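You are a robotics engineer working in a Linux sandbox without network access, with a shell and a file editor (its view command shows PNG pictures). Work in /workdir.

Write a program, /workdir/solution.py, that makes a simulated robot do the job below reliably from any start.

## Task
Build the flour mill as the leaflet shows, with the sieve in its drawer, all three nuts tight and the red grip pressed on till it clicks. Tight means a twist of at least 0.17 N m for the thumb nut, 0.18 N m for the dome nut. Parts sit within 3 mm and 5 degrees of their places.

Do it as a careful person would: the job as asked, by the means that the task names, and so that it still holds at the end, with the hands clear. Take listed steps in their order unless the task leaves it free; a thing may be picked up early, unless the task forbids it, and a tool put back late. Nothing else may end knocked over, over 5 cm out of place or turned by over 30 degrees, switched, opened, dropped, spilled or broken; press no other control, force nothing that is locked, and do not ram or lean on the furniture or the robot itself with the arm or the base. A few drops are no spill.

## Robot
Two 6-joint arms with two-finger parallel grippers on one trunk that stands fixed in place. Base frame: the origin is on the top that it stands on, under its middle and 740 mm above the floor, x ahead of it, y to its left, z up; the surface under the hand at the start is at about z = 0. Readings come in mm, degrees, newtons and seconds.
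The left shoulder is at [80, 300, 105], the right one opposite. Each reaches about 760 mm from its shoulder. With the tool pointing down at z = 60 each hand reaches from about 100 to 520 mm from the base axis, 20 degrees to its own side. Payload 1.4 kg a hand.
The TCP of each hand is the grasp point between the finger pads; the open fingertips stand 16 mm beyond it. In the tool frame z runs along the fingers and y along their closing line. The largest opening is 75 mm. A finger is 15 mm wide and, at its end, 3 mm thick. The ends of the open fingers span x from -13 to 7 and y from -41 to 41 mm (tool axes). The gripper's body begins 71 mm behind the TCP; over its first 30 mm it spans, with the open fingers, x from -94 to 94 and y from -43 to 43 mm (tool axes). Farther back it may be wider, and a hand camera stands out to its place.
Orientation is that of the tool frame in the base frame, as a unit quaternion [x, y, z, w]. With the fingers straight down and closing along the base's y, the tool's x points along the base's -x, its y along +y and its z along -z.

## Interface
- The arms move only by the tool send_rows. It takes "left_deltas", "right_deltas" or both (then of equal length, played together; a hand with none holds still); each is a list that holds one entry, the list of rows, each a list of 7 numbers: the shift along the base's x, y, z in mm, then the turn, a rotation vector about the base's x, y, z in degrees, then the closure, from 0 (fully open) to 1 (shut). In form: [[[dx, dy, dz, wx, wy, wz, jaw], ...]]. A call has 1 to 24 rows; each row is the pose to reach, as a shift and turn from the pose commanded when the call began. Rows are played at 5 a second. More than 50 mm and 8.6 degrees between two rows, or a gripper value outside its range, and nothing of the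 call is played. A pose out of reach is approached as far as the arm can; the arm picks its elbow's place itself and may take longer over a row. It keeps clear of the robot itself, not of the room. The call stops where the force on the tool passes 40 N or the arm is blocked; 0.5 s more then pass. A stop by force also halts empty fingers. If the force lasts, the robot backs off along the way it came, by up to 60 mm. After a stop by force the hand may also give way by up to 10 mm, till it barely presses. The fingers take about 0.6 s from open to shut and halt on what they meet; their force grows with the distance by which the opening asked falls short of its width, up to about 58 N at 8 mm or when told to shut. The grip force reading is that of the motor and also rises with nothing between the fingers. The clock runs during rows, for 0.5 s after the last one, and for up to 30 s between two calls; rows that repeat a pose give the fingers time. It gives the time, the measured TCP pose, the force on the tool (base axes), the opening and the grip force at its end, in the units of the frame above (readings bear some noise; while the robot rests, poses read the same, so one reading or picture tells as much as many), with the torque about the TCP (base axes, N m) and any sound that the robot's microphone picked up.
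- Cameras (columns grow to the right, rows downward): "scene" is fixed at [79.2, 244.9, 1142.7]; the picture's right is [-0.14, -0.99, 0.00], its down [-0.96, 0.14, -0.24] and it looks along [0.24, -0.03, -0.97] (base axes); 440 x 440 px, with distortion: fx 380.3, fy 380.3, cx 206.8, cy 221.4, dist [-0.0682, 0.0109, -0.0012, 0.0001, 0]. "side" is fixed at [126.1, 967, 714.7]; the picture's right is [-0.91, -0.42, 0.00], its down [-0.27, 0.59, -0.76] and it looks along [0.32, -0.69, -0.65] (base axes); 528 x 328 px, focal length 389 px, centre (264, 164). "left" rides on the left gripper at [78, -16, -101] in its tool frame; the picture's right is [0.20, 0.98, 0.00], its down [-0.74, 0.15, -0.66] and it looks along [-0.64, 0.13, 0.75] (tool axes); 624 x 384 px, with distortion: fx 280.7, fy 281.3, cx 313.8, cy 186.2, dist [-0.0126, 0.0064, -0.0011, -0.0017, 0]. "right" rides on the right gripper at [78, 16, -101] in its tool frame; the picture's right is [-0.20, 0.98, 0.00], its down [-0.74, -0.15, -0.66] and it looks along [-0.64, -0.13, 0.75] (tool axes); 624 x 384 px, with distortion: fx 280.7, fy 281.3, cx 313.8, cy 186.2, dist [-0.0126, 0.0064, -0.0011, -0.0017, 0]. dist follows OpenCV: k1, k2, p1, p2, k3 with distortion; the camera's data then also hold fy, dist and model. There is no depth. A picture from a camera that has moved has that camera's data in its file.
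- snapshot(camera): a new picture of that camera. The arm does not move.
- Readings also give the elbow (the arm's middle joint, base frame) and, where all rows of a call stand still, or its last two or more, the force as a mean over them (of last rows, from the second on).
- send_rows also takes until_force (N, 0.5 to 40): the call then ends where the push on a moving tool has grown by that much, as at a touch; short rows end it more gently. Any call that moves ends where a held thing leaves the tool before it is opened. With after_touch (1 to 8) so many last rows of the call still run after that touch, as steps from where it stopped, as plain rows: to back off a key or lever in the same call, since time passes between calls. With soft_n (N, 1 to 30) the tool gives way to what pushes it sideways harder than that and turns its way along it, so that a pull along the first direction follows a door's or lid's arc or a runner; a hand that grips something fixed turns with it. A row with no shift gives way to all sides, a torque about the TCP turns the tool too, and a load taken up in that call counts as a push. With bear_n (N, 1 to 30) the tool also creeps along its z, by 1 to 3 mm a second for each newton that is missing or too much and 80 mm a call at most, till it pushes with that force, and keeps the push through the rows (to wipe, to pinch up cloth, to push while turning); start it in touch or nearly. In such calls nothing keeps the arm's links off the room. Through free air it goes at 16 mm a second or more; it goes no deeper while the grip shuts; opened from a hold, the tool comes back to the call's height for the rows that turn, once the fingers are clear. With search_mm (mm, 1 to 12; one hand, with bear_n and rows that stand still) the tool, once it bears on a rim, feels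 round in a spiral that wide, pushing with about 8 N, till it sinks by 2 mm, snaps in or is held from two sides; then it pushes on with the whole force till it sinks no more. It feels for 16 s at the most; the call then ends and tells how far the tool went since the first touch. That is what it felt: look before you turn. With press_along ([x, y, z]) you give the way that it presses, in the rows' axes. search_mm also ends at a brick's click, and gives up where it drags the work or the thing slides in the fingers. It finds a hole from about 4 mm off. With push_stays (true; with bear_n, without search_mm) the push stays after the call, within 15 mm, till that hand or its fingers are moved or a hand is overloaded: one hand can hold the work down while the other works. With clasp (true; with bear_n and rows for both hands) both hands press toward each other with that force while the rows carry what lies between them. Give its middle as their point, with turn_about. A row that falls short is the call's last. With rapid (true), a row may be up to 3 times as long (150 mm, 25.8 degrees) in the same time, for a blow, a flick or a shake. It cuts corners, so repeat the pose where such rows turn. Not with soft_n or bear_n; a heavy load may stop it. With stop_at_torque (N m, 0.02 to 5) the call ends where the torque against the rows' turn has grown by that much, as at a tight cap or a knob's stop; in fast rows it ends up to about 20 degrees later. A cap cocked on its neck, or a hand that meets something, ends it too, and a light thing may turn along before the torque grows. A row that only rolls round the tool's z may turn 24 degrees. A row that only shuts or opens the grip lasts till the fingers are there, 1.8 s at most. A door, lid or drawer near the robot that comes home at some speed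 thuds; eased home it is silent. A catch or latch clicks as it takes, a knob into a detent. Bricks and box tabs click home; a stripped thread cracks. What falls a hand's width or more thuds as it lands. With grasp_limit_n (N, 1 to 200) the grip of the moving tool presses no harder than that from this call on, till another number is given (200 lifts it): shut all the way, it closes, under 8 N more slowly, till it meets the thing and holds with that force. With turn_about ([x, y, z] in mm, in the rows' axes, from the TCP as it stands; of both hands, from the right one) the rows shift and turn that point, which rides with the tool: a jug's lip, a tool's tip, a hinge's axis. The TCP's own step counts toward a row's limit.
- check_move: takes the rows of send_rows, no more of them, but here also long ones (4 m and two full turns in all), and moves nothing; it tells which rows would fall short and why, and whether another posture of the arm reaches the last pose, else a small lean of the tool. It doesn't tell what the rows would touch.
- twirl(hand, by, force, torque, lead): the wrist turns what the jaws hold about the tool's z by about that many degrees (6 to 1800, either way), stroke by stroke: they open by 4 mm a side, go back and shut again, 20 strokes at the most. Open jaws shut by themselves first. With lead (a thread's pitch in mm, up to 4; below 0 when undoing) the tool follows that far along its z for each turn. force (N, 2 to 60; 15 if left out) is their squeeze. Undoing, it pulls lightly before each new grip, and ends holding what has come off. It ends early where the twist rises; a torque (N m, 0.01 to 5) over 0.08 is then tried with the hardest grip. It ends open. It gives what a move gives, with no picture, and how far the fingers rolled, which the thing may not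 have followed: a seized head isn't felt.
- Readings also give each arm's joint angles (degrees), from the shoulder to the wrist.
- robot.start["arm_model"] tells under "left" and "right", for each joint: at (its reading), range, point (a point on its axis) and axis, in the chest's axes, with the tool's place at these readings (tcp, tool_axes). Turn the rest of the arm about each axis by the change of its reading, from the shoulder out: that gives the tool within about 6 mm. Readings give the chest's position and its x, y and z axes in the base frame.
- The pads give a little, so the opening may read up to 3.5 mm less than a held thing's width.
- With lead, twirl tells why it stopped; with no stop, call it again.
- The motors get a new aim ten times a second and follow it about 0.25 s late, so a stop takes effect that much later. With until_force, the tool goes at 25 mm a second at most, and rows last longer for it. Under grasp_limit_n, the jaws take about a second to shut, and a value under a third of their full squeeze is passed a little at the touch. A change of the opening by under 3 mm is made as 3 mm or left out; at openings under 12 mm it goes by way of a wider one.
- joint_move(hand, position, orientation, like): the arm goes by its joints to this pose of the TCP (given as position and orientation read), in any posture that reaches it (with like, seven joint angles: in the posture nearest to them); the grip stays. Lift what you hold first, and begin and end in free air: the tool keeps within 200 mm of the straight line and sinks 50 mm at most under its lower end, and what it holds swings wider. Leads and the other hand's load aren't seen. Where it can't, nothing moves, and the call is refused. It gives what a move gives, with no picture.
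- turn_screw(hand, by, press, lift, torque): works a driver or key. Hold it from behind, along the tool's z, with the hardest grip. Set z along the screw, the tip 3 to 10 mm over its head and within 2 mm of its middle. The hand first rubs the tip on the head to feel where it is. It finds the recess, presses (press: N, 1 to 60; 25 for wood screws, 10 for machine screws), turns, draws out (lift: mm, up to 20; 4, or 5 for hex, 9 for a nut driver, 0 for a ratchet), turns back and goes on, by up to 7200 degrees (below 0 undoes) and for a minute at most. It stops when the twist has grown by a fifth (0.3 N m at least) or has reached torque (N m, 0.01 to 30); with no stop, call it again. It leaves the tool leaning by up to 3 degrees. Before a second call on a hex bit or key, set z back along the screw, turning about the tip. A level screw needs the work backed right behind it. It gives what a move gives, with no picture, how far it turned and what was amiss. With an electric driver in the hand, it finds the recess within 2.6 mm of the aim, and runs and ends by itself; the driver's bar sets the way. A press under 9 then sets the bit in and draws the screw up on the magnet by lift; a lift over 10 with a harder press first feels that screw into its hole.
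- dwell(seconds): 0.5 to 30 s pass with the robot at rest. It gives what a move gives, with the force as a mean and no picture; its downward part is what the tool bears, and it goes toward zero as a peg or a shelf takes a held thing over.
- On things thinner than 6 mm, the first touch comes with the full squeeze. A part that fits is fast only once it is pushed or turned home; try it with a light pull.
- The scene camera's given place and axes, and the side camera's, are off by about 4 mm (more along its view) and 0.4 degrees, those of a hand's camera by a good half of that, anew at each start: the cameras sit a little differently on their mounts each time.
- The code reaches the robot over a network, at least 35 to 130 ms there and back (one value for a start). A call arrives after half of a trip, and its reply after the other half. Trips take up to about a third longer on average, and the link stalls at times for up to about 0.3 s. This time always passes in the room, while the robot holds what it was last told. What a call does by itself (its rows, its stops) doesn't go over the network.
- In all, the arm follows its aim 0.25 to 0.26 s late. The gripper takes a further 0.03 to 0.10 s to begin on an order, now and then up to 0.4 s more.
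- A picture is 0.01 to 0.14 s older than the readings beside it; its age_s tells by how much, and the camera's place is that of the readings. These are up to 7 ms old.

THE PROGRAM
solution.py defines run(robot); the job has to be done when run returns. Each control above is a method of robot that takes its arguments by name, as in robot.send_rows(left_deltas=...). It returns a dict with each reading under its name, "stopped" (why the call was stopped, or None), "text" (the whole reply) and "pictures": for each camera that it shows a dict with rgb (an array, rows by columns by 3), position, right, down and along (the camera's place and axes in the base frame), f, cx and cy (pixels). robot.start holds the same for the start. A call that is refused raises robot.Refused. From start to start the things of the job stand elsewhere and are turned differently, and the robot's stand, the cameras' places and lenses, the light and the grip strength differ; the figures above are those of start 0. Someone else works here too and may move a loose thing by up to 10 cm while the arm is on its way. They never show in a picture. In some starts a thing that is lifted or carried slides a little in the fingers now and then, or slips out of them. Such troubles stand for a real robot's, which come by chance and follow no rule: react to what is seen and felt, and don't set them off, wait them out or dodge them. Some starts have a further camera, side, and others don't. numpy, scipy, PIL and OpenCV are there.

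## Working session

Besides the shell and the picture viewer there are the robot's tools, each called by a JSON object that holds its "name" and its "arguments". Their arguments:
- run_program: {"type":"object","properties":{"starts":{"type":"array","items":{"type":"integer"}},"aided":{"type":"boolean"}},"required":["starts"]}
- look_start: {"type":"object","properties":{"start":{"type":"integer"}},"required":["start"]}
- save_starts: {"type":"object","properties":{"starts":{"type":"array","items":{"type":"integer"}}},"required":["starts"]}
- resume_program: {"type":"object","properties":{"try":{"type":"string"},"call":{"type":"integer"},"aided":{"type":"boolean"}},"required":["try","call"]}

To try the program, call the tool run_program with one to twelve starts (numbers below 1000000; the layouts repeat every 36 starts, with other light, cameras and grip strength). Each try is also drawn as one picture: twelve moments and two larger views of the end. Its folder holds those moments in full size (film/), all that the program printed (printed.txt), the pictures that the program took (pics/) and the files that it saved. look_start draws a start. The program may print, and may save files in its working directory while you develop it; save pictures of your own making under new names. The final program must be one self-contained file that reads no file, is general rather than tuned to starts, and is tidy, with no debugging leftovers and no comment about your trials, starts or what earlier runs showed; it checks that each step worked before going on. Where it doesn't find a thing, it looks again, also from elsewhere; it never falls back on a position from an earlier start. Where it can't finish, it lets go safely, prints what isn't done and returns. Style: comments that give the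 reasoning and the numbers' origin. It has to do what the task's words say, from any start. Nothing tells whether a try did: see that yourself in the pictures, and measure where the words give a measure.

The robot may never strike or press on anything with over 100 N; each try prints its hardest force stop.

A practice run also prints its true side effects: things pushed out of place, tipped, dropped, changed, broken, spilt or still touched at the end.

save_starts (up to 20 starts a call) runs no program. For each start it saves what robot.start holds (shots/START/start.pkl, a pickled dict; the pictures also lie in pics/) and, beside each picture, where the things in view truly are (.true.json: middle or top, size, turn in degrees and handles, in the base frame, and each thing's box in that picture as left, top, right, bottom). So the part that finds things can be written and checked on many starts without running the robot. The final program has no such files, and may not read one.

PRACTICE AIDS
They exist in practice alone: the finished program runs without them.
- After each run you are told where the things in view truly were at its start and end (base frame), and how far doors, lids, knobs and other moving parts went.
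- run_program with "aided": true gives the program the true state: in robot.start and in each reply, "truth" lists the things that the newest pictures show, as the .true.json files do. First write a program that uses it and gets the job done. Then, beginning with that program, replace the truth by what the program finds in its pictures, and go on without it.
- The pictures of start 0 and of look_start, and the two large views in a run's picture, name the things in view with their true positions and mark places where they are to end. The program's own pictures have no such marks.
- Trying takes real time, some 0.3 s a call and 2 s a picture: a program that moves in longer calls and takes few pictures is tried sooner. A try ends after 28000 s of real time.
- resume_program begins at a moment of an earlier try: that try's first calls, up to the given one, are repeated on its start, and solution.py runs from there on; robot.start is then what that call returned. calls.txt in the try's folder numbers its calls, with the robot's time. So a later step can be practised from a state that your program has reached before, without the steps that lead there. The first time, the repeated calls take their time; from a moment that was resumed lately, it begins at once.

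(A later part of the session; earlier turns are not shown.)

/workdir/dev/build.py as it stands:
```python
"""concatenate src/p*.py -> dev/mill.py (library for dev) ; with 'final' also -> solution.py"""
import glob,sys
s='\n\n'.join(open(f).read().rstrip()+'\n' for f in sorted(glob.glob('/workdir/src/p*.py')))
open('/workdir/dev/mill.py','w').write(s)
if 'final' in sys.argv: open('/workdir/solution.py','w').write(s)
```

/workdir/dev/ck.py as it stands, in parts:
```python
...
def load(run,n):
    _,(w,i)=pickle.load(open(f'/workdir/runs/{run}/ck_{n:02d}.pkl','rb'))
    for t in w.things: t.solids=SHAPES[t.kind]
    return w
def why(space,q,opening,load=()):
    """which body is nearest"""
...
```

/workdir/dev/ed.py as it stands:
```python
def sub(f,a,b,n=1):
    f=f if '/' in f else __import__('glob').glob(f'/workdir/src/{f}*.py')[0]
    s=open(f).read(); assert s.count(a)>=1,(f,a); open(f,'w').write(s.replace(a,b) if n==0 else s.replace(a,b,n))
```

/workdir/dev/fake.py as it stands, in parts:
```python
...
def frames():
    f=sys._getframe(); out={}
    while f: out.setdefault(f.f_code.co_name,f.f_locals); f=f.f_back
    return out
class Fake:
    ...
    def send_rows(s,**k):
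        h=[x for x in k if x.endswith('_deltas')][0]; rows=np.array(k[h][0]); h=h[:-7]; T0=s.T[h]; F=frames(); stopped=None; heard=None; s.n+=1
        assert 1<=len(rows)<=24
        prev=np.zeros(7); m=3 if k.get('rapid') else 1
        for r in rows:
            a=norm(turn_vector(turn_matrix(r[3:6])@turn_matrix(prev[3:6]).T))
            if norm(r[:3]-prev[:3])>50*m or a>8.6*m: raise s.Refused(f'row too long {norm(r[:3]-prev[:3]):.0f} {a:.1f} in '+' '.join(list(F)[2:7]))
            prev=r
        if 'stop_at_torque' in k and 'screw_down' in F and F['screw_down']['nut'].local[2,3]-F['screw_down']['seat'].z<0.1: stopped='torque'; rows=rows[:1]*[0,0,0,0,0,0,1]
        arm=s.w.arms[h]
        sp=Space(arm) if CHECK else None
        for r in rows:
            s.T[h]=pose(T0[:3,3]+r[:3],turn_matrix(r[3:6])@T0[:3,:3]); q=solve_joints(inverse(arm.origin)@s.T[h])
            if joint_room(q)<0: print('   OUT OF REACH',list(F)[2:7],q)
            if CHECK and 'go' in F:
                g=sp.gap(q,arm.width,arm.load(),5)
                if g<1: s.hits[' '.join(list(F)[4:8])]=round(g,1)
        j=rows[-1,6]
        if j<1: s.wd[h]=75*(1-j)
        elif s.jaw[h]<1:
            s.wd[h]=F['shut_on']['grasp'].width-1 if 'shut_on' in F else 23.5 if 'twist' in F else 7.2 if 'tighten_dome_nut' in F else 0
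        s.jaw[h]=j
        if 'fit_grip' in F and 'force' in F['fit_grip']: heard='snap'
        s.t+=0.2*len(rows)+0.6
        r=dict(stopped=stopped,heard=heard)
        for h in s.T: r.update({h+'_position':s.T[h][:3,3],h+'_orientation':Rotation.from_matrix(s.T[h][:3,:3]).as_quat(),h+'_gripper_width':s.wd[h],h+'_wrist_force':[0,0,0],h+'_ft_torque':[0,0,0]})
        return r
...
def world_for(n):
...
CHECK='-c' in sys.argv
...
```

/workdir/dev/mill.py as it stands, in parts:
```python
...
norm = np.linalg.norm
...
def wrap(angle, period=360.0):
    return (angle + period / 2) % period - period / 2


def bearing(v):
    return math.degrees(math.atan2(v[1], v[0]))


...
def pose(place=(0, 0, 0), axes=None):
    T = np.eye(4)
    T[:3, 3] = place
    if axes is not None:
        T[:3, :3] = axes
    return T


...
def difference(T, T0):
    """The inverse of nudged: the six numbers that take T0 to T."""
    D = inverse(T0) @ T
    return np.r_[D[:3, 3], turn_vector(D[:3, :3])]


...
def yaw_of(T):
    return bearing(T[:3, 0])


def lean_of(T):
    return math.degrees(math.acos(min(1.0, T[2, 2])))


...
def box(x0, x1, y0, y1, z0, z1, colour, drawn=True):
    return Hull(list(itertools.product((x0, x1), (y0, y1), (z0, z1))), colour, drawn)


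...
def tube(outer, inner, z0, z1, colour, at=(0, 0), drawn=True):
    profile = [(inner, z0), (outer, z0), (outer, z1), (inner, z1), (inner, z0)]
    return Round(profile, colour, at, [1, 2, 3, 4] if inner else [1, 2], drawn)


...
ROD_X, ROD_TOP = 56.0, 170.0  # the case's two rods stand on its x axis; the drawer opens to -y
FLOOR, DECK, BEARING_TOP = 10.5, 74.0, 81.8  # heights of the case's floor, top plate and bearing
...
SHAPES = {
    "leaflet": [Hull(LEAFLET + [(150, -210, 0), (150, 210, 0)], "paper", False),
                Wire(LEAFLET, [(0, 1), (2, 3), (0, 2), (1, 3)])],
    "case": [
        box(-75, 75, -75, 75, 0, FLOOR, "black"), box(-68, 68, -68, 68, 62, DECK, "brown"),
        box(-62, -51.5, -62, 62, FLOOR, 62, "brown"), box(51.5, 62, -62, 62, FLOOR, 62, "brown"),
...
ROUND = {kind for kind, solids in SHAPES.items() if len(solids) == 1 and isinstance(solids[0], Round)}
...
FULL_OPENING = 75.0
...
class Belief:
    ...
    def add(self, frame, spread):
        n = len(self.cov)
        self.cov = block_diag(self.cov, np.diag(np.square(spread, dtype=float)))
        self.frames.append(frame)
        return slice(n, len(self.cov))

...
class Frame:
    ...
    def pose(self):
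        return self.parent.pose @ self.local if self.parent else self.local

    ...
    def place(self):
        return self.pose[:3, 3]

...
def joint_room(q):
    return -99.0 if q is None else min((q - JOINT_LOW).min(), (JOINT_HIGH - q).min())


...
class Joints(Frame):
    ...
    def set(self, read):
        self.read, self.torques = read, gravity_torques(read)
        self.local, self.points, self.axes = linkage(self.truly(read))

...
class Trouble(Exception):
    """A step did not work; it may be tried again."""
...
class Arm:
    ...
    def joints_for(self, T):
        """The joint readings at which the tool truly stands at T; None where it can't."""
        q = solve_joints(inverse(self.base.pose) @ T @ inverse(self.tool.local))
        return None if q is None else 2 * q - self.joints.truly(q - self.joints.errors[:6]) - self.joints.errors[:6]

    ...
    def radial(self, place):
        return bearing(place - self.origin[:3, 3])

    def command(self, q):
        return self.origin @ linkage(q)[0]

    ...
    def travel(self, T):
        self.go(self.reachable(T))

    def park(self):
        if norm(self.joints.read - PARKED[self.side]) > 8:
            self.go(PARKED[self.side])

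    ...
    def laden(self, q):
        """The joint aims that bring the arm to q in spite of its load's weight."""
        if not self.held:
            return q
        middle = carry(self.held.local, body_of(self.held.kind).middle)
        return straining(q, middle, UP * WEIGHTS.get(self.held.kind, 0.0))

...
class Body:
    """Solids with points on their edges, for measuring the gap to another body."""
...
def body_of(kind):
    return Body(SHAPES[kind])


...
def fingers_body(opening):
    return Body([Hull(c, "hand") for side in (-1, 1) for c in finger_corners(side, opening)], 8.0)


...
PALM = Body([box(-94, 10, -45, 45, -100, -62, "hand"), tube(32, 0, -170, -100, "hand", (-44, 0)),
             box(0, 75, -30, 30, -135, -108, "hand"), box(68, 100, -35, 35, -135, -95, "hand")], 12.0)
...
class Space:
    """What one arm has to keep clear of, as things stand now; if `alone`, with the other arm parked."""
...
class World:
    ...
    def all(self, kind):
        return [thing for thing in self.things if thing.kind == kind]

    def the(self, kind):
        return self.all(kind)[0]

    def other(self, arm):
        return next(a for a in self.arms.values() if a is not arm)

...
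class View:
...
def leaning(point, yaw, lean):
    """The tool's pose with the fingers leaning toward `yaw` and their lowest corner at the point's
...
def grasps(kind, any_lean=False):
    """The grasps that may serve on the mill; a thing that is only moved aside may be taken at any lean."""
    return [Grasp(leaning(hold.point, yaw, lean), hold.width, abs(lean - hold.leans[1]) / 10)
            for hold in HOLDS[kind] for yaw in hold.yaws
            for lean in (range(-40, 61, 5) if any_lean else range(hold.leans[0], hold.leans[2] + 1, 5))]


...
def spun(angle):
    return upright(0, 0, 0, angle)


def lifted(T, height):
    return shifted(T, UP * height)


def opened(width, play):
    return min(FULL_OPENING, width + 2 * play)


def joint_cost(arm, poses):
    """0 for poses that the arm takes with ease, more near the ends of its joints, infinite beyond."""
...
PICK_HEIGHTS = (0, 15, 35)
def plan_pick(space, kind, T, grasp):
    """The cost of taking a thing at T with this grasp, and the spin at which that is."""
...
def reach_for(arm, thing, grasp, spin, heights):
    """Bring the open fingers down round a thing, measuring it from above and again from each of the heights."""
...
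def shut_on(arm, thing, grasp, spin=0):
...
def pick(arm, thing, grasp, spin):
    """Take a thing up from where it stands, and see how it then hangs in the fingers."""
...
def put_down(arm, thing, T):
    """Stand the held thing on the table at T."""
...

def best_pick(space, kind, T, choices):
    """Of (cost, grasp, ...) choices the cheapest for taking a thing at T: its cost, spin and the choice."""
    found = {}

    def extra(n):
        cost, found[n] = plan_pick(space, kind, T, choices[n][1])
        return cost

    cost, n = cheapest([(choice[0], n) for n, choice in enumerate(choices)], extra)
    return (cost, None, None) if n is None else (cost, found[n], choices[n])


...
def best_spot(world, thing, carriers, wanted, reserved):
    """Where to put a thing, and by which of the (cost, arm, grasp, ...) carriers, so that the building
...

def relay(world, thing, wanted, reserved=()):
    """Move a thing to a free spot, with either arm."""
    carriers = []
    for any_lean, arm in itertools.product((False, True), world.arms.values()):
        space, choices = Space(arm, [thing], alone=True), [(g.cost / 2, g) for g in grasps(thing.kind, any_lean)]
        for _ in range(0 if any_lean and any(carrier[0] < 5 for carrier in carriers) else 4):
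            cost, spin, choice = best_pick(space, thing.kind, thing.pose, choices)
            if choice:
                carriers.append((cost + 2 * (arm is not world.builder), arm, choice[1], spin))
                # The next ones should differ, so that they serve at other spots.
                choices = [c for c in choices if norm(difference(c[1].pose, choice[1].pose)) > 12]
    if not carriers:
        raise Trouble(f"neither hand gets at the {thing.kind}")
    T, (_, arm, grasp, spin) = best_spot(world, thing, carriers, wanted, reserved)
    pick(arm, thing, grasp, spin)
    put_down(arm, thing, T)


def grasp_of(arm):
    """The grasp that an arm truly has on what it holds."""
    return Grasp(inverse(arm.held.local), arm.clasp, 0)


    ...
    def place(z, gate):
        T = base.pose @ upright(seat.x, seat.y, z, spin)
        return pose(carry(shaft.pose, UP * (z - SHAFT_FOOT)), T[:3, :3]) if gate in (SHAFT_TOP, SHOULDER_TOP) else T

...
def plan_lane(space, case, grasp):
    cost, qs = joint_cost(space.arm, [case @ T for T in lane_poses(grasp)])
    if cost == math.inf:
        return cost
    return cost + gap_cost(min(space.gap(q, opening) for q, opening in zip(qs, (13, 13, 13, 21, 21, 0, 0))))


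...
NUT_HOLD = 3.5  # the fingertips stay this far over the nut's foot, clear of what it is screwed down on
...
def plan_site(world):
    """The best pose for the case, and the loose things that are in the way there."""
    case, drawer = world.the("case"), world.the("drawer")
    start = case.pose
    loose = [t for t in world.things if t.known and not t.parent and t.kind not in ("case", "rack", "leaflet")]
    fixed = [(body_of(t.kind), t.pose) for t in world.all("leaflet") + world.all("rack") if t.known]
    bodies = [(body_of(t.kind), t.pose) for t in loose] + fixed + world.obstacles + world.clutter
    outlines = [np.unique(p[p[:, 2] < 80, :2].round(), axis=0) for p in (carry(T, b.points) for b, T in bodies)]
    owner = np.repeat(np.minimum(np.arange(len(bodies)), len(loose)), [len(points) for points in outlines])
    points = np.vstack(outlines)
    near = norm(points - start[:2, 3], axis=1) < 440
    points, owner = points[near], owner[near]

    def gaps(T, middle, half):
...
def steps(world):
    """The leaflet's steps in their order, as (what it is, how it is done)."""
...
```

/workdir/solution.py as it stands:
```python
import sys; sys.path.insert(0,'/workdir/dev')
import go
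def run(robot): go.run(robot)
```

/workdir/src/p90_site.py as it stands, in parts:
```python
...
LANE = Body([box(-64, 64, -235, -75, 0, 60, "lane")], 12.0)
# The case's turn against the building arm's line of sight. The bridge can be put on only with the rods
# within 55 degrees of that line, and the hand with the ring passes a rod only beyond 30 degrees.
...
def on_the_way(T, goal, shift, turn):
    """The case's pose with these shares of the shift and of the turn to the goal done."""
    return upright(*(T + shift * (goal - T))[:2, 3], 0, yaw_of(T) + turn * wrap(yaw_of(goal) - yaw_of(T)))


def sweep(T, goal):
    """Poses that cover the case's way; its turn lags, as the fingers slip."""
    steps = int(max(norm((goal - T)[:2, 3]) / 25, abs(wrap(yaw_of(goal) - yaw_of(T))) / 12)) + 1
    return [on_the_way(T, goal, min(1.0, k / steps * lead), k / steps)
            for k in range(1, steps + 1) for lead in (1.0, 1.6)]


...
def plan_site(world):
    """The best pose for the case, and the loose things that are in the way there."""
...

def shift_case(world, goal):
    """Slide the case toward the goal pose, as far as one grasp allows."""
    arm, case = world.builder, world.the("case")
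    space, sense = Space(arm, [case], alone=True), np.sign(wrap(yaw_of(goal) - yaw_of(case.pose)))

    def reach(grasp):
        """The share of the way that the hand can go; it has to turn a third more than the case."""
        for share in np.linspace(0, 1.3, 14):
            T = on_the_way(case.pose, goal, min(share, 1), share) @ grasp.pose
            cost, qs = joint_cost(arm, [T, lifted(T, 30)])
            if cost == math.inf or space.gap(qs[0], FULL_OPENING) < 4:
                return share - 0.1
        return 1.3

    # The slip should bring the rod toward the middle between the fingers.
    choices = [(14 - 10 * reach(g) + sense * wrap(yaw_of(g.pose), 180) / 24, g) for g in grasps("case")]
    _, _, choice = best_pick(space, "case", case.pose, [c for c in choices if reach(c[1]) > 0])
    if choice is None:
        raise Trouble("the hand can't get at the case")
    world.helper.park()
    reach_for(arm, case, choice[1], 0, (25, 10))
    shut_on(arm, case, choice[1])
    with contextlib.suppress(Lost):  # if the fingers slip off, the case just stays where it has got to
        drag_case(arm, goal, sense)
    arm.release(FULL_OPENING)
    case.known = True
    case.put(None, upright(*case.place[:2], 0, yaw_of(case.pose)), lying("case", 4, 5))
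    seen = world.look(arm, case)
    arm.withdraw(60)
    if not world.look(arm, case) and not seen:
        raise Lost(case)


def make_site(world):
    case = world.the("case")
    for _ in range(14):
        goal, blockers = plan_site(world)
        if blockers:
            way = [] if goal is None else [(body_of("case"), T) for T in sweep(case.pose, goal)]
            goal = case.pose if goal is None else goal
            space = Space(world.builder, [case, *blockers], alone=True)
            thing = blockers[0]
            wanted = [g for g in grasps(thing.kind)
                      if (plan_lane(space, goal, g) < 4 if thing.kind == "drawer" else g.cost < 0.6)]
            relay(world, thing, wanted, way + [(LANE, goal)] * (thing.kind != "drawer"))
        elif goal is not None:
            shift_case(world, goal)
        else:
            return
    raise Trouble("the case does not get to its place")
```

```bash
cd /workdir; export PYTHONPATH=$PYTHONPATH:/workdir/tmp:/workdir/dev:/workdir/src OMP_NUM_THREADS=1
python - <<'EOF'
s=open('/workdir/dev/fake.py').read()
s=s.replace("""            if CHECK and 'go' in F:""","""            if arm.held and q is not None: s.T[h]=arm.command(2*q-arm.laden(q))
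            if CHECK and 'go' in F:""")
s=s.replace("T0=s.T[h]; F=frames()","T0=s.w.arms[h].aim; F=frames()")
open('/workdir/dev/fake.py','w').write(s)
EOF
cat > tmp/t2.py <<'EOF'
import sys; sys.argv=sys.argv[:1]+sys.argv[1:]
from fake import *
from ck import why
n=int(sys.argv[1]); kind=sys.argv[2]; w=world_for(n)
for t in w.things:
    if t.known and not t.parent: print(t.kind,t.place[:2].round(),end='; ')
print()
for th in w.all(kind):
  for arm in w.arms.values():
    sp=Space(arm,[th],alone=True); R=[]
    for g in grasps(kind,True):
        for spin in spins(kind) if kind in ROUND else (0,):
            c,qs=joint_cost(arm,[lifted(th.pose@spun(spin)@g.pose,h) for h in PICK_HEIGHTS])
            if c<math.inf:
                gs=[sp.gap(q,opened(g.width,8),tips=False) for q in qs]; k=int(np.argmin(gs)); R.append((round(gs[k],1),g,spin,qs[k],k))
    R.sort(key=lambda r:-r[0]); print(th.place,arm.side,len(R))
    for gap,g,spin,q,k in R[:4]: print('  ',gap,'lean',round(180-lean_of(g.pose)),'h',k,q.round(),why(sp,q,opened(g.width,8)))
EOF
python tmp/t2.py 32 cone; ls shots/32/pics | head
```

```text
leaflet [ 525. -224.]; leaflet [537. 528.]; case [432. 471.]; drawer [126. 541.]; sieve [423. 639.]; rack [399. 268.]; cone [149. 316.]; ring [264. 394.]; hopper [423. 137.]; bridge [176. 691.]; thumb nut [205. 320.]; thumb nut [128. 420.]; bush [172. 254.]; spacer [175. 110.]; crank [313. 648.]; dome nut [258. 305.]; grip [286. 141.]; 
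[148.5 316.5   0. ] left 278
   0.8 lean 40 h 0 [-35.  12. 140.  66.  16. -20.] [(0.8, 'fingers', 'bush'), (1.3, 'palm', 'own'), (1.8, 'fingers', 'table')]
   0.6 lean 35 h 0 [-33.   6. 142.  64.  15. -22.] [(0.6, 'fingers', 'bush'), (1.8, 'fingers', 'table'), (1.9, 'palm', 'own')]
   0.6 lean 30 h 0 [-32.   0. 144.  63.  14. -25.] [(0.6, 'fingers', 'bush'), (1.8, 'fingers', 'table'), (4.5, 'palm', 'own')]
   0.1 lean 30 h 2 [ 49.  -4. 138.  73. -13.  23.] [(0.1, 'palm', 'own'), (14.5, 'fingers', 'drawer'), (23.9, 'fingers', 'thumb nut')]
[148.5 316.5   0. ] right 31
   -5.3 lean 50 h 0 [75. 57. 53. 29. 33. 33.] [(-5.3, 'palm', 'otherarm'), (0.7, 'palm', 'table'), (1.8, 'fingers', 'table')]
   -11.9 lean 55 h 0 [76. 48. 75.  4. 23. 17.] [(-11.9, 'palm', 'table'), (-6.4, 'palm', 'otherarm'), (1.8, 'fingers', 'table')]
   -11.9 lean 55 h 0 [74. 54. 63. 18. 36. 31.] [(-11.9, 'palm', 'table'), (1.8, 'fingers', 'table'), (4.1, 'palm', 'otherarm')]
   -12.5 lean 50 h 0 [77. 51. 66. 15. 21. 19.] [(-12.5, 'palm', 'otherarm'), (0.7, 'palm', 'table'), (1.8, 'fingers', 'table')]
000_left.json
000_left.png
000_left.true.json
000_right.json
000_right.png
000_right.true.json
000_scene.json
000_scene.png
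000_scene.true.json
000_side.json
```

```bash
cd /workdir; export PYTHONPATH=$PYTHONPATH:/workdir/tmp:/workdir/dev:/workdir/src OMP_NUM_THREADS=1
python - <<'EOF'
from ed import sub
s=open('src/p75_fetch.py').read()
a=s.index('def relay(world'); b=s.index('def grasp_of(arm)')
s=s[:a]+'''def carriers_of(world, thing, without=()):
    """Some different ways to take a thing up, as (cost, arm, grasp, spin)."""
    carriers = []
    for any_lean, arm in itertools.product((False, True), world.arms.values()):
        space = Space(arm, [thing, *without], alone=True)
        choices = [(g.cost / 2, g) for g in grasps(thing.kind, any_lean)]
        for _ in range(0 if any_lean and any(carrier[0] < 5 for carrier in carriers) else 4):
            cost, spin, choice = best_pick(space, thing.kind, thing.pose, choices)
            if choice is None:
                break
            carriers.append((cost + 2 * (arm is not world.builder), arm, choice[1], spin))
            choices = [c for c in choices if norm(difference(c[1].pose, choice[1].pose)) > 12]
    return carriers


def easy_grasps(kind):
    return [grasp for grasp in grasps(kind) if grasp.cost < 0.6]


def relay(world, thing, wanted, reserved=(), patience=2):
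    """Move a thing to a free spot, with either arm. If its neighbours hem it in, they go first."""
    carriers = carriers_of(world, thing)
    near = sorted((t for t in world.loose() if t is not thing),
                  key=lambda t: body_of(t.kind).gap(t.pose, body_of(thing.kind), thing.pose, 150.0))[:4]
    if not carriers and patience and near:
        neighbour = next((t for t in near if carriers_of(world, thing, [t])), near[0])
        relay(world, neighbour, easy_grasps(neighbour.kind), [*reserved, (ELBOW_ROOM, thing.pose)], patience - 1)
        return relay(world, thing, wanted, reserved, patience - 1)
    if not carriers:
        raise Trouble(f"neither hand gets at the {thing.kind}")
    T, (_, arm, grasp, spin) = best_spot(world, thing, carriers, wanted, reserved)
    pick(arm, thing, grasp, spin)
    return put_down(arm, thing, T)


'''+s[b:]
s=s.replace('''

def best_pick(space''','''
ELBOW_ROOM = Body([tube(85, 0, 0, 60, "room")], 12.0)


def best_pick(space''',1)
open('src/p75_fetch.py','w').write(s)
sub('p60','''    def other(self, arm):''','''    def loose(self):
        """The parts that lie on the table."""
        return [t for t in self.things if t.known and not t.parent and t.kind not in ("case", "rack", "leaflet")]

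    def other(self, arm):''')
sub('p90','''    loose = [t for t in world.things if t.known and not t.parent and t.kind not in ("case", "rack", "leaflet")]
''','''    loose = world.loose()
''')
EOF
python dev/build.py
cat > dev/all36.sh <<'EOF'
#!/bin/bash
# all layouts offline, in the background -> tmp/all_*.txt
cd /workdir; export PYTHONPATH=$PYTHONPATH:/workdir/tmp:/workdir/dev:/workdir/src OMP_NUM_THREADS=1
mkdir -p tmp/snap; cp dev/mill.py dev/fake.py tmp/snap/; sed -i "s#sys.path.insert(0,'/workdir/dev')#sys.path.insert(0,'/workdir/tmp/snap')#" tmp/snap/fake.py
timeout 3000 python tmp/snap/fake.py ${1:-32 8 28 1 0 2 4 5 6 7 9 10 11 12 13 14} > tmp/all_a.txt 2>&1 &
timeout 3000 python tmp/snap/fake.py ${2:-16 17 18 19 21 22 23 24 25 26 27 29 30 31 33 35} > tmp/all_b.txt 2>&1 &
wait
EOF
chmod +x dev/all36.sh; nohup dev/all36.sh > /dev/null 2>&1 &
```

```text
(no output)
```

```bash
cd /workdir; sleep 240; cat tmp/all_a.txt tmp/all_b.txt | cut -c1-420
```

```text
32 FAIL the cone: neither hand gets at the cone in fit_part bring fetch relay relay relay cpu 92 sim 258 calls 152 pics 73 relays ['ring/l', 'thumb nut/l', 'drawer/l', 'thumb nut/l', 'bush/r'] sites ['18.5:[431.9 471.5]2>[335.9 407.5]-121'] 4 hard [('drawer', inf, 'l'), ('cone', inf, 'l')] ['the drawer 33'] 
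8 OK cpu 84 sim 955 calls 551 pics 209 relays ['thumb nut/r', 'crank/l'] sites ['5.8:[416.9  48.3]-100>[400.9  64.3]-80'] 2 hard [('hopper', 3.2, 'r'), ('thumb nut', inf, 'l'), ('crank', inf, 'l')] ['the drawer 11', 'the thumb nut 15', 'the crank 16'] 
16 OK cpu 100 sim 1043 calls 617 pics 227 relays ['ring/l', 'crank/l'] sites ['8.4:[355. 382.]-99>[323. 398.]-122'] 2 hard [('ring', inf, 'l'), ('crank', inf, 'l'), ('crank', 14.9, 'l')] ['the ring 9', 'the thumb nut 13', 'the spacer 17', 'the crank 10'] 
17 OK cpu 71 sim 979 calls 566 pics 216 relays ['thumb nut/l', 'thumb nut/l', 'cone/r'] sites ['14.1:[419. 346.]-83>[387. 346.]-127'] 4 hard [('cone', inf, 'l'), ('crank', 10.5, 'l')] ['the drawer 18', 'the cone 14'] 
18 FAIL the drawer: the hand can't get at the case in fit_drawer make_site shift_case cpu 4 sim 27 calls 17 pics 9 relays [] sites ['11.4:[155.7 137.9]120>[187.7  73.9]150'] 1 hard [] [] 
19 OK cpu 67 sim 931 calls 541 pics 203 relays ['hopper/r'] sites ['4.7:[395. 153.]-177>[395. 153.]-173'] 2 hard [('hopper', inf, 'l')] ['the drawer 13'] 
```

```bash
cd /workdir; export PYTHONPATH=$PYTHONPATH:/workdir/tmp:/workdir/dev:/workdir/src OMP_NUM_THREADS=1
python tmp/t2.py 18 case | cut -c1-700; cat > tmp/t4.py <<'EOF'
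from fake import *
from ck import why
w=world_for(32); th=w.the('cone')
for t in w.loose():
    if t is not th: t.known=False
arm=w.builder; sp=Space(arm,[th],alone=True); R=[]
for g in grasps('cone',True):
    for spin in range(0,360,5):
        c,qs=joint_cost(arm,[lifted(th.pose@spun(spin)@g.pose,h) for h in PICK_HEIGHTS])
        if c<math.inf:
            gs=[sp.gap(q,opened(g.width,8),tips=False) for q in qs]; k=int(np.argmin(gs)); R.append((round(gs[k],1),g,spin,qs[k],k,np.round(gs)))
R.sort(key=lambda r:-r[0])
for gap,g,spin,q,k,gs in R[:8]: print('  ',gap,'lean',round(180-lean_of(g.pose)),spin,gs,q.round(),why(sp,q,opened(g.width,8)))
EOF
python tmp/t4.py
```

```text
leaflet [533. 194.]; leaflet [ 538. -516.]; case [156. 138.]; drawer [224. 347.]; sieve [357. 366.]; rack [369.  -0.]; cone [416. 250.]; ring [431. 108.]; hopper [ 554. -131.]; bridge [266. 484.]; thumb nut [184. -55.]; thumb nut [245. -26.]; bush [ 262. -117.]; spacer [ 116. -145.]; crank [567. 485.]; dome nut [398. 177.]; grip [348. 158.]; 
[155.7 137.9   0. ] left 77
   15.0 lean 10 h 0 [-66.   0. 114.  74.   3. -18.] [(26.0, 'palm', 'bridge'), (26.0, 'palm', 'bush'), (26.0, 'palm', 'clutter')]
   15.0 lean 5 h 0 [-65.  -4. 117.  71.   2. -19.] [(26.0, 'palm', 'bridge'), (26.0, 'palm', 'bush'), (26.0, 'palm', 'clutter')]
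   15.0 lean 0 h 0 [-64.  -9. 120.  68.  -0. -20.] [(26.0, 'palm', 'bridge'), (26.0, 'palm', 'bush'), (26.0, 'palm', 'clutter')]
   15.0 lean 5 h 0 [-63. -14. 123.  65.  -2. -22.] [(18.7, 'links', 'room'), (26.0, 'palm', 'bridge'), (26.0, 'palm', 'bush')]
[155.7 137.9   0. ] right 61
   15.0 lean 15 h 0 [78. 36. 64. 66.  5. 18.] [(26.0, 'palm', 'bridge'), (26.0, 'palm', 'bush'), (26.0, 'palm', 'clutter')]
   15.0 lean 20 h 0 [77. 30. 73. 57.  6. 18.] [(26.0, 'palm', 'bridge'), (26.0, 'palm', 'bush'), (26.0, 'palm', 'clutter')]
   15.0 lean 25 h 0 [76. 25. 81. 49.  8. 18.] [(26.0, 'palm', 'bridge'), (26.0, 'palm', 'bush'), (26.0, 'palm', 'clutter')]
   15.0 lean 30 h 0 [75. 21. 89. 41. 10. 18.] [(26.0, 'palm', 'bridge'), (26.0, 'palm', 'bush'), (26.0, 'palm', 'clutter')]
   4.9 lean 35 40 [5. 5. 7.] [ 28.  10. 132.  72.  -7.   9.] [(4.9, 'palm', 'own'), (16.8, 'fingers', 'table'), (26.0, 'palm', 'case')]
   4.1 lean 40 0 [4. 7. 6.] [  4.  19. 130.  71.   3.  -3.] [(1.8, 'fingers', 'table'), (4.1, 'palm', 'table'), (8.3, 'palm', 'own')]
   4.1 lean 40 5 [4. 7. 6.] [  7.  20. 129.  71.   1.  -2.] [(1.8, 'fingers', 'table'), (4.1, 'palm', 'table'), (8.0, 'palm', 'own')]
   4.1 lean 40 10 [4. 6. 4.] [ 10.  20. 129.  71.   0.  -0.] [(1.8, 'fingers', 'table'), (4.1, 'palm', 'table'), (6.9, 'palm', 'own')]
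   4.1 lean 40 30 [4. 6. 5.] [ 23.  19. 130.  71.  -5.   6.] [(1.8, 'fingers', 'table'), (4.1, 'palm', 'table'), (7.1, 'palm', 'own')]
   4.1 lean 40 35 [4. 7. 6.] [ 26.  19. 131.  70.  -6.   7.] [(1.8, 'fingers', 'table'), (4.1, 'palm', 'table'), (8.4, 'palm', 'own')]
   4.1 lean 40 40 [4. 9. 8.] [ 29.  18. 131.  70.  -7.   8.] [(1.8, 'fingers', 'table'), (4.1, 'palm', 'table'), (9.9, 'palm', 'own')]
   4.1 lean 40 45 [4. 8. 9.] [ 32.  18. 132.  70.  -8.  10.] [(1.8, 'fingers', 'table'), (4.1, 'palm', 'table'), (7.5, 'palm', 'own')]
```

```bash
cd /workdir; export PYTHONPATH=$PYTHONPATH:/workdir/tmp:/workdir/dev:/workdir/src OMP_NUM_THREADS=1
cat > tmp/t4.py <<'EOF'
from fake import *
from ck import why
w=world_for(18); case=w.the('case'); print(yaw_of(case.pose))
for arm in w.arms.values():
  sp=Space(arm,[case],alone=True)
  for g in grasps('case'):
    c,qs=joint_cost(arm,[lifted(case.pose@g.pose,h) for h in PICK_HEIGHTS])
    print(arm.side,round(yaw_of(g.pose)),round(c,1),qs[0].round() if qs[0] is not None else None, c<math.inf and [why(sp,q,75)[0] for q in qs])
# gap of hand to the rods by lean and yaw
b=body_of('case'); rods=Body(SHAPES['case'][-2:],3.0)
for lean in (5,10,15,20,25,30,35,40):
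    print(lean,[ (yaw,round(min(rods.gap(np.eye(4),B,lifted(leaning((0,0,75.),yaw,lean),h),30) for B in (PALM,fingers_body(70)) for h in (0,8)))) for yaw in (0,12,24,36,48,60,75,90)])
EOF
python tmp/t4.py; cat tmp/all_a.txt tmp/all_b.txt | cut -c1-420 | grep -c OK
```

```text
119.6638508578471
left 156 inf [-62.  -9. 120.  87.   8. 158.] False
left 168 inf [-61.  -9. 120.  88.   4. 169.] False
left 180 inf [-59.  -8. 120.  89.   0. 179.] False
left -168 inf [ -58.   -9.  120.   88.   -3. -171.] False
left -156 inf [ -57.   -9.  120.   88.   -7. -160.] False
left -24 0.4 [-57. -28. 133.  57.  -9. -26.] [(-18.5, 'links', 'room'), (-18.5, 'links', 'room'), (-17.7, 'links', 'room')]
left -12 0.2 [-58. -29. 133.  56.  -5. -14.] [(-18.4, 'links', 'room'), (-18.3, 'links', 'room'), (-17.5, 'links', 'room')]
left 0 0.0 [-59. -29. 133.  55.  -0.  -1.] [(-17.0, 'links', 'room'), (-16.9, 'links', 'room'), (-16.1, 'links', 'room')]
left 12 0.2 [-61. -29. 133.  56.   4.  12.] [(-14.5, 'links', 'room'), (-14.4, 'links', 'room'), (-13.6, 'links', 'room')]
left 24 0.4 [-62. -28. 133.  57.   8.  24.] [(-11.1, 'links', 'room'), (-11.0, 'links', 'room'), (-10.3, 'links', 'room')]
right 156 0.3 [77. 30. 73. 57.  6. 18.] [(26.0, 'palm', 'bridge'), (26.0, 'palm', 'bridge'), (26.0, 'palm', 'bridge')]
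right 168 0.4 [76. 31. 71. 60. 10. 30.] [(26.0, 'palm', 'bridge'), (26.0, 'palm', 'bridge'), (26.0, 'palm', 'bridge')]
right 180 0.6 [76. 32. 69. 63. 14. 42.] [(26.0, 'palm', 'bridge'), (26.0, 'palm', 'bridge'), (26.0, 'palm', 'bridge')]
right -168 0.9 [76. 34. 66. 68. 17. 54.] [(26.0, 'palm', 'bridge'), (26.0, 'palm', 'bridge'), (26.0, 'palm', 'bridge')]
right -156 2.6 [75. 37. 62. 73. 19. 67.] [(26.0, 'palm', 'bridge'), (26.0, 'palm', 'bridge'), (26.0, 'palm', 'bridge')]
right -24 inf None False
right -12 inf None False
right 0 inf [  79.   60.   19.  115.  -13. -141.] False
right 12 inf [  80.   54.   31.  107.  -16. -130.] False
right 24 inf [  80.   50.   39.  100.  -18. -118.] False
5 [(0, -12), (12, -13), (24, -13), (36, -13), (48, -9), (60, -9), (75, -6), (90, -6)]
10 [(0, -6), (12, -7), (24, -7), (36, -8), (48, -8), (60, -8), (75, -5), (90, -5)]
15 [(0, 0), (12, 0), (24, -1), (36, -2), (48, -8), (60, -7), (75, -8), (90, -4)]
20 [(0, 7), (12, 7), (24, 6), (36, -1), (48, -8), (60, -7), (75, -7), (90, -4)]
25 [(0, 2), (12, 1), (24, -3), (36, -8), (48, -7), (60, -8), (75, -7), (90, -3)]
30 [(0, -7), (12, -8), (24, -11), (36, -14), (48, -6), (60, -11), (75, -6), (90, -2)]
35 [(0, -13), (12, -14), (24, -16), (36, -15), (48, -8), (60, -11), (75, -5), (90, -1)]
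40 [(0, -19), (12, -19), (24, -19), (36, -15), (48, -10), (60, -10), (75, -4), (90, 1)]
5
```

```bash
cd /workdir; export PYTHONPATH=$PYTHONPATH:/workdir/tmp:/workdir/dev:/workdir/src OMP_NUM_THREADS=1
python - <<'EOF'
s=open('src/p90_site.py').read()
a=s.index('def shift_case(world'); b=s.index('    with contextlib.suppress(Lost):  # if the fingers')
s=s[:a]+'''def shift_case(world, goal):
    """Slide the case toward the goal pose, as far as one grasp allows."""
    case = world.the("case")
    sense = np.sign(wrap(yaw_of(goal) - yaw_of(case.pose)))

    def reach(space, grasp):
        """The share of the way that the hand can go; it has to turn a third more than the case."""
        for share in np.linspace(0, 1.3, 14):
            T = on_the_way(case.pose, goal, min(share, 1), share) @ grasp.pose
            cost, qs = joint_cost(space.arm, [T, lifted(T, 30)])
            if cost == math.inf or space.gap(qs[0], FULL_OPENING) < 4:
                return share - 0.1
        return 1.3

    def way(arm):
        space = Space(arm, [case], alone=True)
        shares = [(reach(space, g), g) for g in grasps("case")]
        # The slip should bring the rod toward the middle between the fingers.
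        choices = [(14 - 10 * share + sense * wrap(yaw_of(g.pose), 180) / 24, g) for share, g in shares if share > 0]
        cost, _, choice = best_pick(space, "case", case.pose, choices)
        return cost + 2 * (arm is not world.builder), arm, choice and choice[1]

    _, arm, grasp = min(map(way, world.arms.values()), key=lambda choice: choice[0])
    if grasp is None:
        raise Trouble("neither hand gets at the case")
    world.other(arm).park()
    reach_for(arm, case, grasp, 0, (25, 10))
    shut_on(arm, case, grasp)
'''+s[b:]
s=s.replace('''            wanted = [g for g in grasps(thing.kind)
                      if (plan_lane(space, goal, g) < 4 if thing.kind == "drawer" else g.cost < 0.6)]
''','''            wanted = easy_grasps(thing.kind)
            if thing.kind == "drawer":
                wanted = [grasp for grasp in grasps("drawer") if plan_lane(space, goal, grasp) < 4]
''')
open('src/p90_site.py','w').write(s)
EOF
python dev/build.py
cat > dev/dbg.py <<'EOF'
"""dbg.py layout : fake run till it fails, pickles the world to tmp/dbg.pkl"""
from fake import *
n=int(sys.argv[1]); World.note=lambda s,*a:print('   ',*a) if a[0] in('spot','way','site') else None
w=world_for(n)
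for name,step in list(steps(w))[1:]:
    try: step(w)
    except Trouble as e: print('FAIL',name,e); break
w.robot=None; w.cam=None; pickle.dump(w,open('/workdir/tmp/dbg.pkl','wb'))
EOF
cat > dev/hard.py <<'EOF'
"""hard.py kind : why can't it be picked in tmp/dbg.pkl"""
from ck import *
w=pickle.load(open('/workdir/tmp/dbg.pkl','rb')); kind=sys.argv[1]
print([(t.kind,t.place[:2].round().tolist()) for t in w.things if t.known and not t.parent])
for th in [t for t in w.loose() if t.kind==kind]:
  for arm in w.arms.values():
    sp=Space(arm,[th],alone=True); R=[]
    for g in grasps(kind,True):
        for spin in spins(kind) if kind in ROUND else (0,):
            c,qs=joint_cost(arm,[lifted(th.pose@spun(spin)@g.pose,h) for h in PICK_HEIGHTS])
            if c<math.inf:
                gs=[sp.gap(q,opened(g.width,8),tips=False) for q in qs]; k=int(np.argmin(gs)); R.append((round(gs[k],1),g,spin,qs[k],k))
    R.sort(key=lambda r:-r[0]); print(th.place,arm.side,len(R))
    for gap,g,spin,q,k in R[:4]: print('  ',gap,'lean',round(180-lean_of(g.pose)),'h',k,q.round(),why(sp,q,opened(g.width,8)))
EOF
timeout 500 python dev/dbg.py 32; python dev/hard.py cone
```

```text
    way sieve 6.4 left 10 [np.float64(5.5)]
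    site 18.5 [431.9 471.5] 2 to [335.9 407.5] -121 ['ring']
    spot ring left [249.9 220. ] -60 4.8
    site 14.4 [431.9 471.5] 2 to [335.9 407.5] -121 []
    site 9.0 [343.4 412.4] -112 to [343.4 412.4] -112 ['thumb nut']
    spot thumb nut left [390. 580.] 15 3.8
    site 5.5 [343.4 412.4] -112 to [343.4 412.4] -112 []
    way drawer inf left None [np.float64(0.6)]
    spot drawer left [140.  542.7] 150 3.2
    way drawer 1.7 left 5 [np.float64(0.6)]
    way shaft 0.1 left 25 [np.float64(0.0)]
    way cone inf left None [np.float64(5.1)]
    spot thumb nut left [230. 580.] 60 1.5
    spot bush right [350. 180.] 30 4.9
FAIL the cone neither hand gets at the cone
[('leaflet', [525.0, -224.0]), ('leaflet', [537.0, 528.0]), ('case', [343.0, 412.0]), ('rack', [399.0, 268.0]), ('cone', [149.0, 316.0]), ('ring', [250.0, 220.0]), ('hopper', [423.0, 137.0]), ('bridge', [176.0, 691.0]), ('thumb nut', [230.0, 580.0]), ('thumb nut', [390.0, 580.0]), ('bush', [350.0, 180.0]), ('spacer', [175.0, 110.0]), ('crank', [313.0, 648.0]), ('dome nut', [258.0, 305.0]), ('grip', [286.0, 141.0])]
[148.5 316.5   0. ] left 278
   2.5 lean 40 h 0 [ 42.  16. 135.  68. -12.  14.] [(1.8, 'fingers', 'table'), (2.5, 'palm', 'own'), (2.7, 'palm', 'case')]
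   0.8 lean 40 h 1 [ 52.  10. 137.  70. -15.  18.] [(0.8, 'palm', 'own'), (16.8, 'fingers', 'table'), (19.1, 'palm', 'table')]
   0.1 lean 30 h 2 [ 49.  -4. 138.  73. -13.  23.] [(0.1, 'palm', 'own'), (26.0, 'palm', 'bridge'), (26.0, 'palm', 'bush')]
   -0.0 lean 35 h 0 [ 50.   7. 140.  65. -14.  21.] [(-0.0, 'palm', 'own'), (1.8, 'fingers', 'table'), (14.2, 'palm', 'table')]
[148.5 316.5   0. ] right 31
   -11.9 lean 55 h 0 [76. 48. 75.  4. 23. 17.] [(-11.9, 'palm', 'table'), (-6.4, 'palm', 'otherarm'), (1.8, 'fingers', 'table')]
   -12.5 lean 50 h 0 [77. 51. 66. 15. 21. 19.] [(-12.5, 'palm', 'otherarm'), (0.7, 'palm', 'table'), (1.8, 'fingers', 'table')]
   -12.7 lean 45 h 0 [80. 52. 62. 20.  7.  7.] [(-12.7, 'palm', 'otherarm'), (1.8, 'fingers', 'table'), (12.6, 'palm', 'robot')]
   -13.5 lean 55 h 0 [80. 45. 81. -2.  8.  6.] [(-13.5, 'palm', 'otherarm'), (-11.9, 'palm', 'table'), (1.8, 'fingers', 'table')]
```

```bash
cd /workdir; export PYTHONPATH=$PYTHONPATH:/workdir/tmp:/workdir/dev:/workdir/src OMP_NUM_THREADS=1
python - <<'EOF'
from ed import sub
sub('p90','''# The case's turn against''','''MILL = Body(SHAPES["case"][:2] + [box(-68, 68, -44, 44, DECK, ROD_TOP, "mill"), box(-62, 62, -90, 62, 0, 62, "mill"),
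                                  tube(14, 0, ROD_TOP, 212, "mill")], 10.0)
# The case's turn against''')
s=open('src/p90_site.py').read()
a=s.index('def make_site(world)')
s=s[:a]+'''def hemmed_in(world, site):
    """The parts that can be taken up now, but not once the mill stands there."""
    def takeable(thing, more):
        others = [t for t in world.loose() if body_of(t.kind).reach < 60] + [world.the("case")] * len(more)
        for any_lean, arm in itertools.product((False, True), world.arms.values()):
            space = Space(arm, [thing, *others], more, alone=True)
            if any(plan_pick(space, thing.kind, thing.pose, grasp)[0] < 6
                   for grasp in sorted(grasps(thing.kind, any_lean), key=lambda g: g.cost)):
                return True
        return False

    return [thing for thing in world.loose() if thing.kind != "drawer" and norm(thing.place - site[:3, 3]) < 260
            and not takeable(thing, [(MILL, site)]) and carriers_of(world, thing)]


def make_site(world):
    case, moved = world.the("case"), set()
    for _ in range(16):
        goal, blockers = plan_site(world)
        site = case.pose if goal is None else goal
        blockers = blockers or [thing for thing in hemmed_in(world, site) if thing not in moved]
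        if blockers:
            thing, way = blockers[0], [] if goal is None else [(body_of("case"), T) for T in sweep(case.pose, goal)]
            wanted = easy_grasps(thing.kind)
            if thing.kind == "drawer":
                space = Space(world.builder, [case, *blockers], alone=True)
                wanted = [grasp for grasp in grasps("drawer") if plan_lane(space, site, grasp) < 4]
            relay(world, thing, wanted, way + [(LANE, site)] * (thing.kind != "drawer"))
            moved.add(thing)
        elif goal is not None:
            shift_case(world, goal)
        else:
            return
    raise Trouble("the case does not get to its place")
'''
open('src/p90_site.py','w').write(s)
EOF
python dev/build.py; timeout 500 python dev/fake.py 32 18 | cut -c1-500;  cat tmp/all_a.txt tmp/all_b.txt | cut -c1-420 | tail -n +3 | grep -v "^1[6-9] "
```

```text
32 FAIL the cone: neither hand gets at the cone in fit_part bring fetch relay relay relay cpu 115 sim 258 calls 152 pics 73 relays ['ring/l', 'thumb nut/l', 'drawer/l', 'thumb nut/l', 'bush/r'] sites ['18.5:[431.9 471.5]2>[335.9 407.5]-121'] 4 hard [('drawer', inf, 'l'), ('cone', inf, 'l')] ['the drawer 45'] 
18 FAIL tightening the dome nut: no room to turn the dome nut in tighten_dome_nut screw_down __init__ cpu 138 sim 852 calls 501 pics 182 relays [] sites ['11.4:[155.7 137.9]120>[187.7  73.9]150'] 2 hard [('ring', 5.4, 'r'), ('hopper', 2.9, 'r'), ('thumb nut', 2.5, 'r'), ('thumb nut', 6.1, 'r')] ['the drawer 17', 'the ring 13', 'the thumb nut 15', 'the thumb nut 34'] 
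28 OK cpu 102 sim 958 calls 545 pics 203 relays ['bush/l', 'bridge/l'] sites ['4.4:[372.  26.]-89>[372.  26.]-89'] 2 hard [('shaft', 2.1, 'r'), ('cone', 8.4, 'r'), ('hopper', 2.8, 'r'), ('bridge', inf, 'l'), ('spacer', 5.2, 'r')] ['the drawer 28', 'the bridge 11'] 
1 OK cpu 114 sim 965 calls 562 pics 216 relays ['sieve/l', 'drawer/l'] sites ['7.7:[422.9  28. ]-97>[390.9  60. ]-171'] 3 hard [('sieve', inf, 'l'), ('drawer', inf, 'l'), ('hopper', 3.1, 'r'), ('dome nut', 2.5, 'r'), ('grip', 2.1, 'r')] ['the sieve 26', 'the drawer 33'] 
0 OK cpu 109 sim 941 calls 551 pics 211 relays ['drawer/l', 'crank/l'] sites ['6.4:[402.3 226.3]-91>[402.3 242.3]-145'] 2 hard [('drawer', inf, 'l'), ('crank', inf, 'l')] ['the drawer 29', 'the bush 20', 'the crank 16'] 
2 OK cpu 81 sim 913 calls 537 pics 204 relays [] sites ['8.0:[386.9  42.5]-90>[402.9  42.5]-172'] 3 hard [('hopper', 3.3, 'r')] ['the drawer 20', 'the cone 8', 'the dome nut 8'] 
4 OK cpu 84 sim 966 calls 566 pics 218 relays ['crank/l', 'dome nut/r'] sites ['7.0:[429.4 140.3]-87>[413.4 156.3]-157'] 3 hard [('crank', inf, 'l'), ('dome nut', inf, 'l')] ['the drawer 21', 'the crank 15'] 
21 FAIL tightening the thumb nut: out of reach in tighten_thumb_nut screw_down approach travel reachable cpu 82 sim 565 calls 332 pics 134 relays ['drawer/l'] sites ['8.6:[390.  25.]-93>[406.  41.]-172'] 3 hard [('drawer', inf, 'l'), ('hopper', 3.1, 'r'), ('thumb nut', 2.9, 'r')] ['the drawer 33', 'the thumb nut 16'] 
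22 FAIL tightening the dome nut: no room to turn the dome nut in tighten_dome_nut screw_down __init__ cpu 71 sim 773 calls 453 pics 179 relays ['bridge/l'] sites ['6.0:[404.  65.]-117>[404.  65.]-169'] 2 hard [('cone', 7.3, 'r'), ('hopper', 3.2, 'r'), ('bridge', inf, 'l')] ['the drawer 14', 'the bridge 10'] 
23 OK cpu 87 sim 954 calls 540 pics 203 relays [] sites ['7.6:[378.  32.]-88>[378.  64.]-172'] 3 hard [('hopper', 3.2, 'r'), ('bridge', 3.9, 'r'), ('spacer', 4.1, 'r')] ['the drawer 23'] 
24 FAIL tightening the dome nut: no room to turn the dome nut in tighten_dome_nut screw_down __init__ cpu 79 sim 738 calls 435 pics 172 relays [] sites ['6.8:[316.  58.]-91>[316.  58.]-178'] 2 hard [('hopper', 2.6, 'r'), ('dome nut', 2.2, 'r')] ['the drawer 15', 'the ring 8'] 
25 OK cpu 91 sim 973 calls 569 pics 218 relays ['grip/l', 'bridge/l'] sites ['11.9:[431.  51.]-93>[383.  99.]-167'] 4 hard [('hopper', 3.6, 'r'), ('bridge', inf, 'l'), ('bush', 7.6, 'r')] ['the drawer 30', 'the bridge 9'] 
```

```bash
cd /workdir; export PYTHONPATH=$PYTHONPATH:/workdir/tmp:/workdir/dev:/workdir/src OMP_NUM_THREADS=1
python - <<'EOF'
from ed import sub
sub('p90','''    def takeable(thing, more):
        others = [t for t in world.loose() if body_of(t.kind).reach < 60] + [world.the("case")] * len(more)
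        for any_lean, arm in itertools.product((False, True), world.arms.values()):
            space = Space(arm, [thing, *others], more, alone=True)
''','''    def takeable(thing, mill):
        for any_lean, arm in itertools.product((False, True), world.arms.values()):
            space = Space(arm, [world.the("case"), *world.loose()], [mill], alone=True)
''')
sub('p90','''            and not takeable(thing, [(MILL, site)]) and carriers_of(world, thing)]''','''            and not takeable(thing, (MILL, site)) and takeable(thing, (body_of("case"), world.the("case").pose))]''')
sub('p85','''        self.arm.travel(self.goal(self.first, 25))
''','''        over = [self.goal(self.first, height) for height in (25, 18)]
        self.arm.travel(next((T for T in over if joint_room(self.arm.joints_for(T)) > 2), self.goal(self.first, 12)))
''')
EOF
python dev/build.py
cat > tmp/t5.py <<'EOF'
from ck import *
w=pickle.load(open('/workdir/tmp/dbg.pkl','rb')); nut=w.the('dome nut'); T=nut.pose; arm=w.builder; sp=Space(arm,[nut]); h=w.helper
print('case',w.the('case').place,yaw_of(w.the('case').pose),'crank yaw',yaw_of(w.the('crank').pose),'helper q',h.joints.read,'tool yaw',bearing(h.pose[:3,2]),'lean',180-lean_of(h.pose),'radial',arm.radial(T[:3,3]))
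facing = round(arm.radial(T[:3, 3]) - yaw_of(T))
for lean in (30,45):
    grasp=leaning((0, 0, NUT_HOLD), 0, lean)
    for spin in range(facing + 80, facing - 85, -20):
        qs = [arm.joints_for(lifted(T @ spun(spin) @ grasp, h)) for h in (-8, 3, 12)]
        r=min(map(joint_room, qs)); print(lean,spin-facing,round(r),r>0 and why(sp,qs[1],37))
EOF
timeout 500 python dev/dbg.py 24 | tail -1; python tmp/t5.py
```

```text
FAIL tightening the dome nut no room to turn the dome nut
case [315.8  57.9   0. ] -178.37575336526254 crank yaw 61.62424663473745 helper q [50.4 26.2 66.5 42.3 20.3 17. ] tool yaw 78.3999109794046 lean 47.29266398844487 radial -43.421561982012
30 80 -16 False
30 60 0 False
30 40 12 [(-39.1, 'palm', 'otherarm'), (-22.9, 'palm', 'hand'), (-20.4, 'links', 'otherarm')]
30 20 19 [(-48.4, 'palm', 'otherarm'), (-23.0, 'palm', 'hand'), (-16.7, 'fingers', 'hand')]
30 0 21 [(-38.0, 'palm', 'otherarm'), (-21.6, 'palm', 'hand'), (-18.3, 'fingers', 'hand')]
30 -20 19 [(-38.8, 'palm', 'otherarm'), (-23.0, 'palm', 'hand'), (-18.3, 'fingers', 'hand')]
30 -40 12 [(-42.9, 'palm', 'otherarm'), (-22.3, 'palm', 'hand'), (-18.7, 'fingers', 'hand')]
30 -60 0 False
30 -80 -15 False
45 80 -18 False
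45 60 8 [(-41.1, 'palm', 'otherarm'), (-21.7, 'palm', 'hand'), (-14.1, 'fingers', 'hand')]
45 40 27 [(-39.9, 'palm', 'otherarm'), (-18.1, 'palm', 'hand'), (-17.9, 'fingers', 'hand')]
45 20 39 [(-33.7, 'palm', 'otherarm'), (-19.6, 'palm', 'hand'), (-18.8, 'fingers', 'hand')]
45 0 42 [(-28.2, 'palm', 'otherarm'), (-18.5, 'palm', 'hand'), (-16.7, 'fingers', 'hand')]
45 -20 39 [(-35.5, 'palm', 'otherarm'), (-22.9, 'palm', 'hand'), (-16.7, 'fingers', 'hand')]
45 -40 27 [(-40.9, 'palm', 'otherarm'), (-22.7, 'palm', 'hand'), (-18.9, 'fingers', 'hand')]
45 -60 8 [(-40.3, 'palm', 'otherarm'), (-22.4, 'palm', 'hand'), (-18.3, 'fingers', 'hand')]
45 -80 -18 False
```

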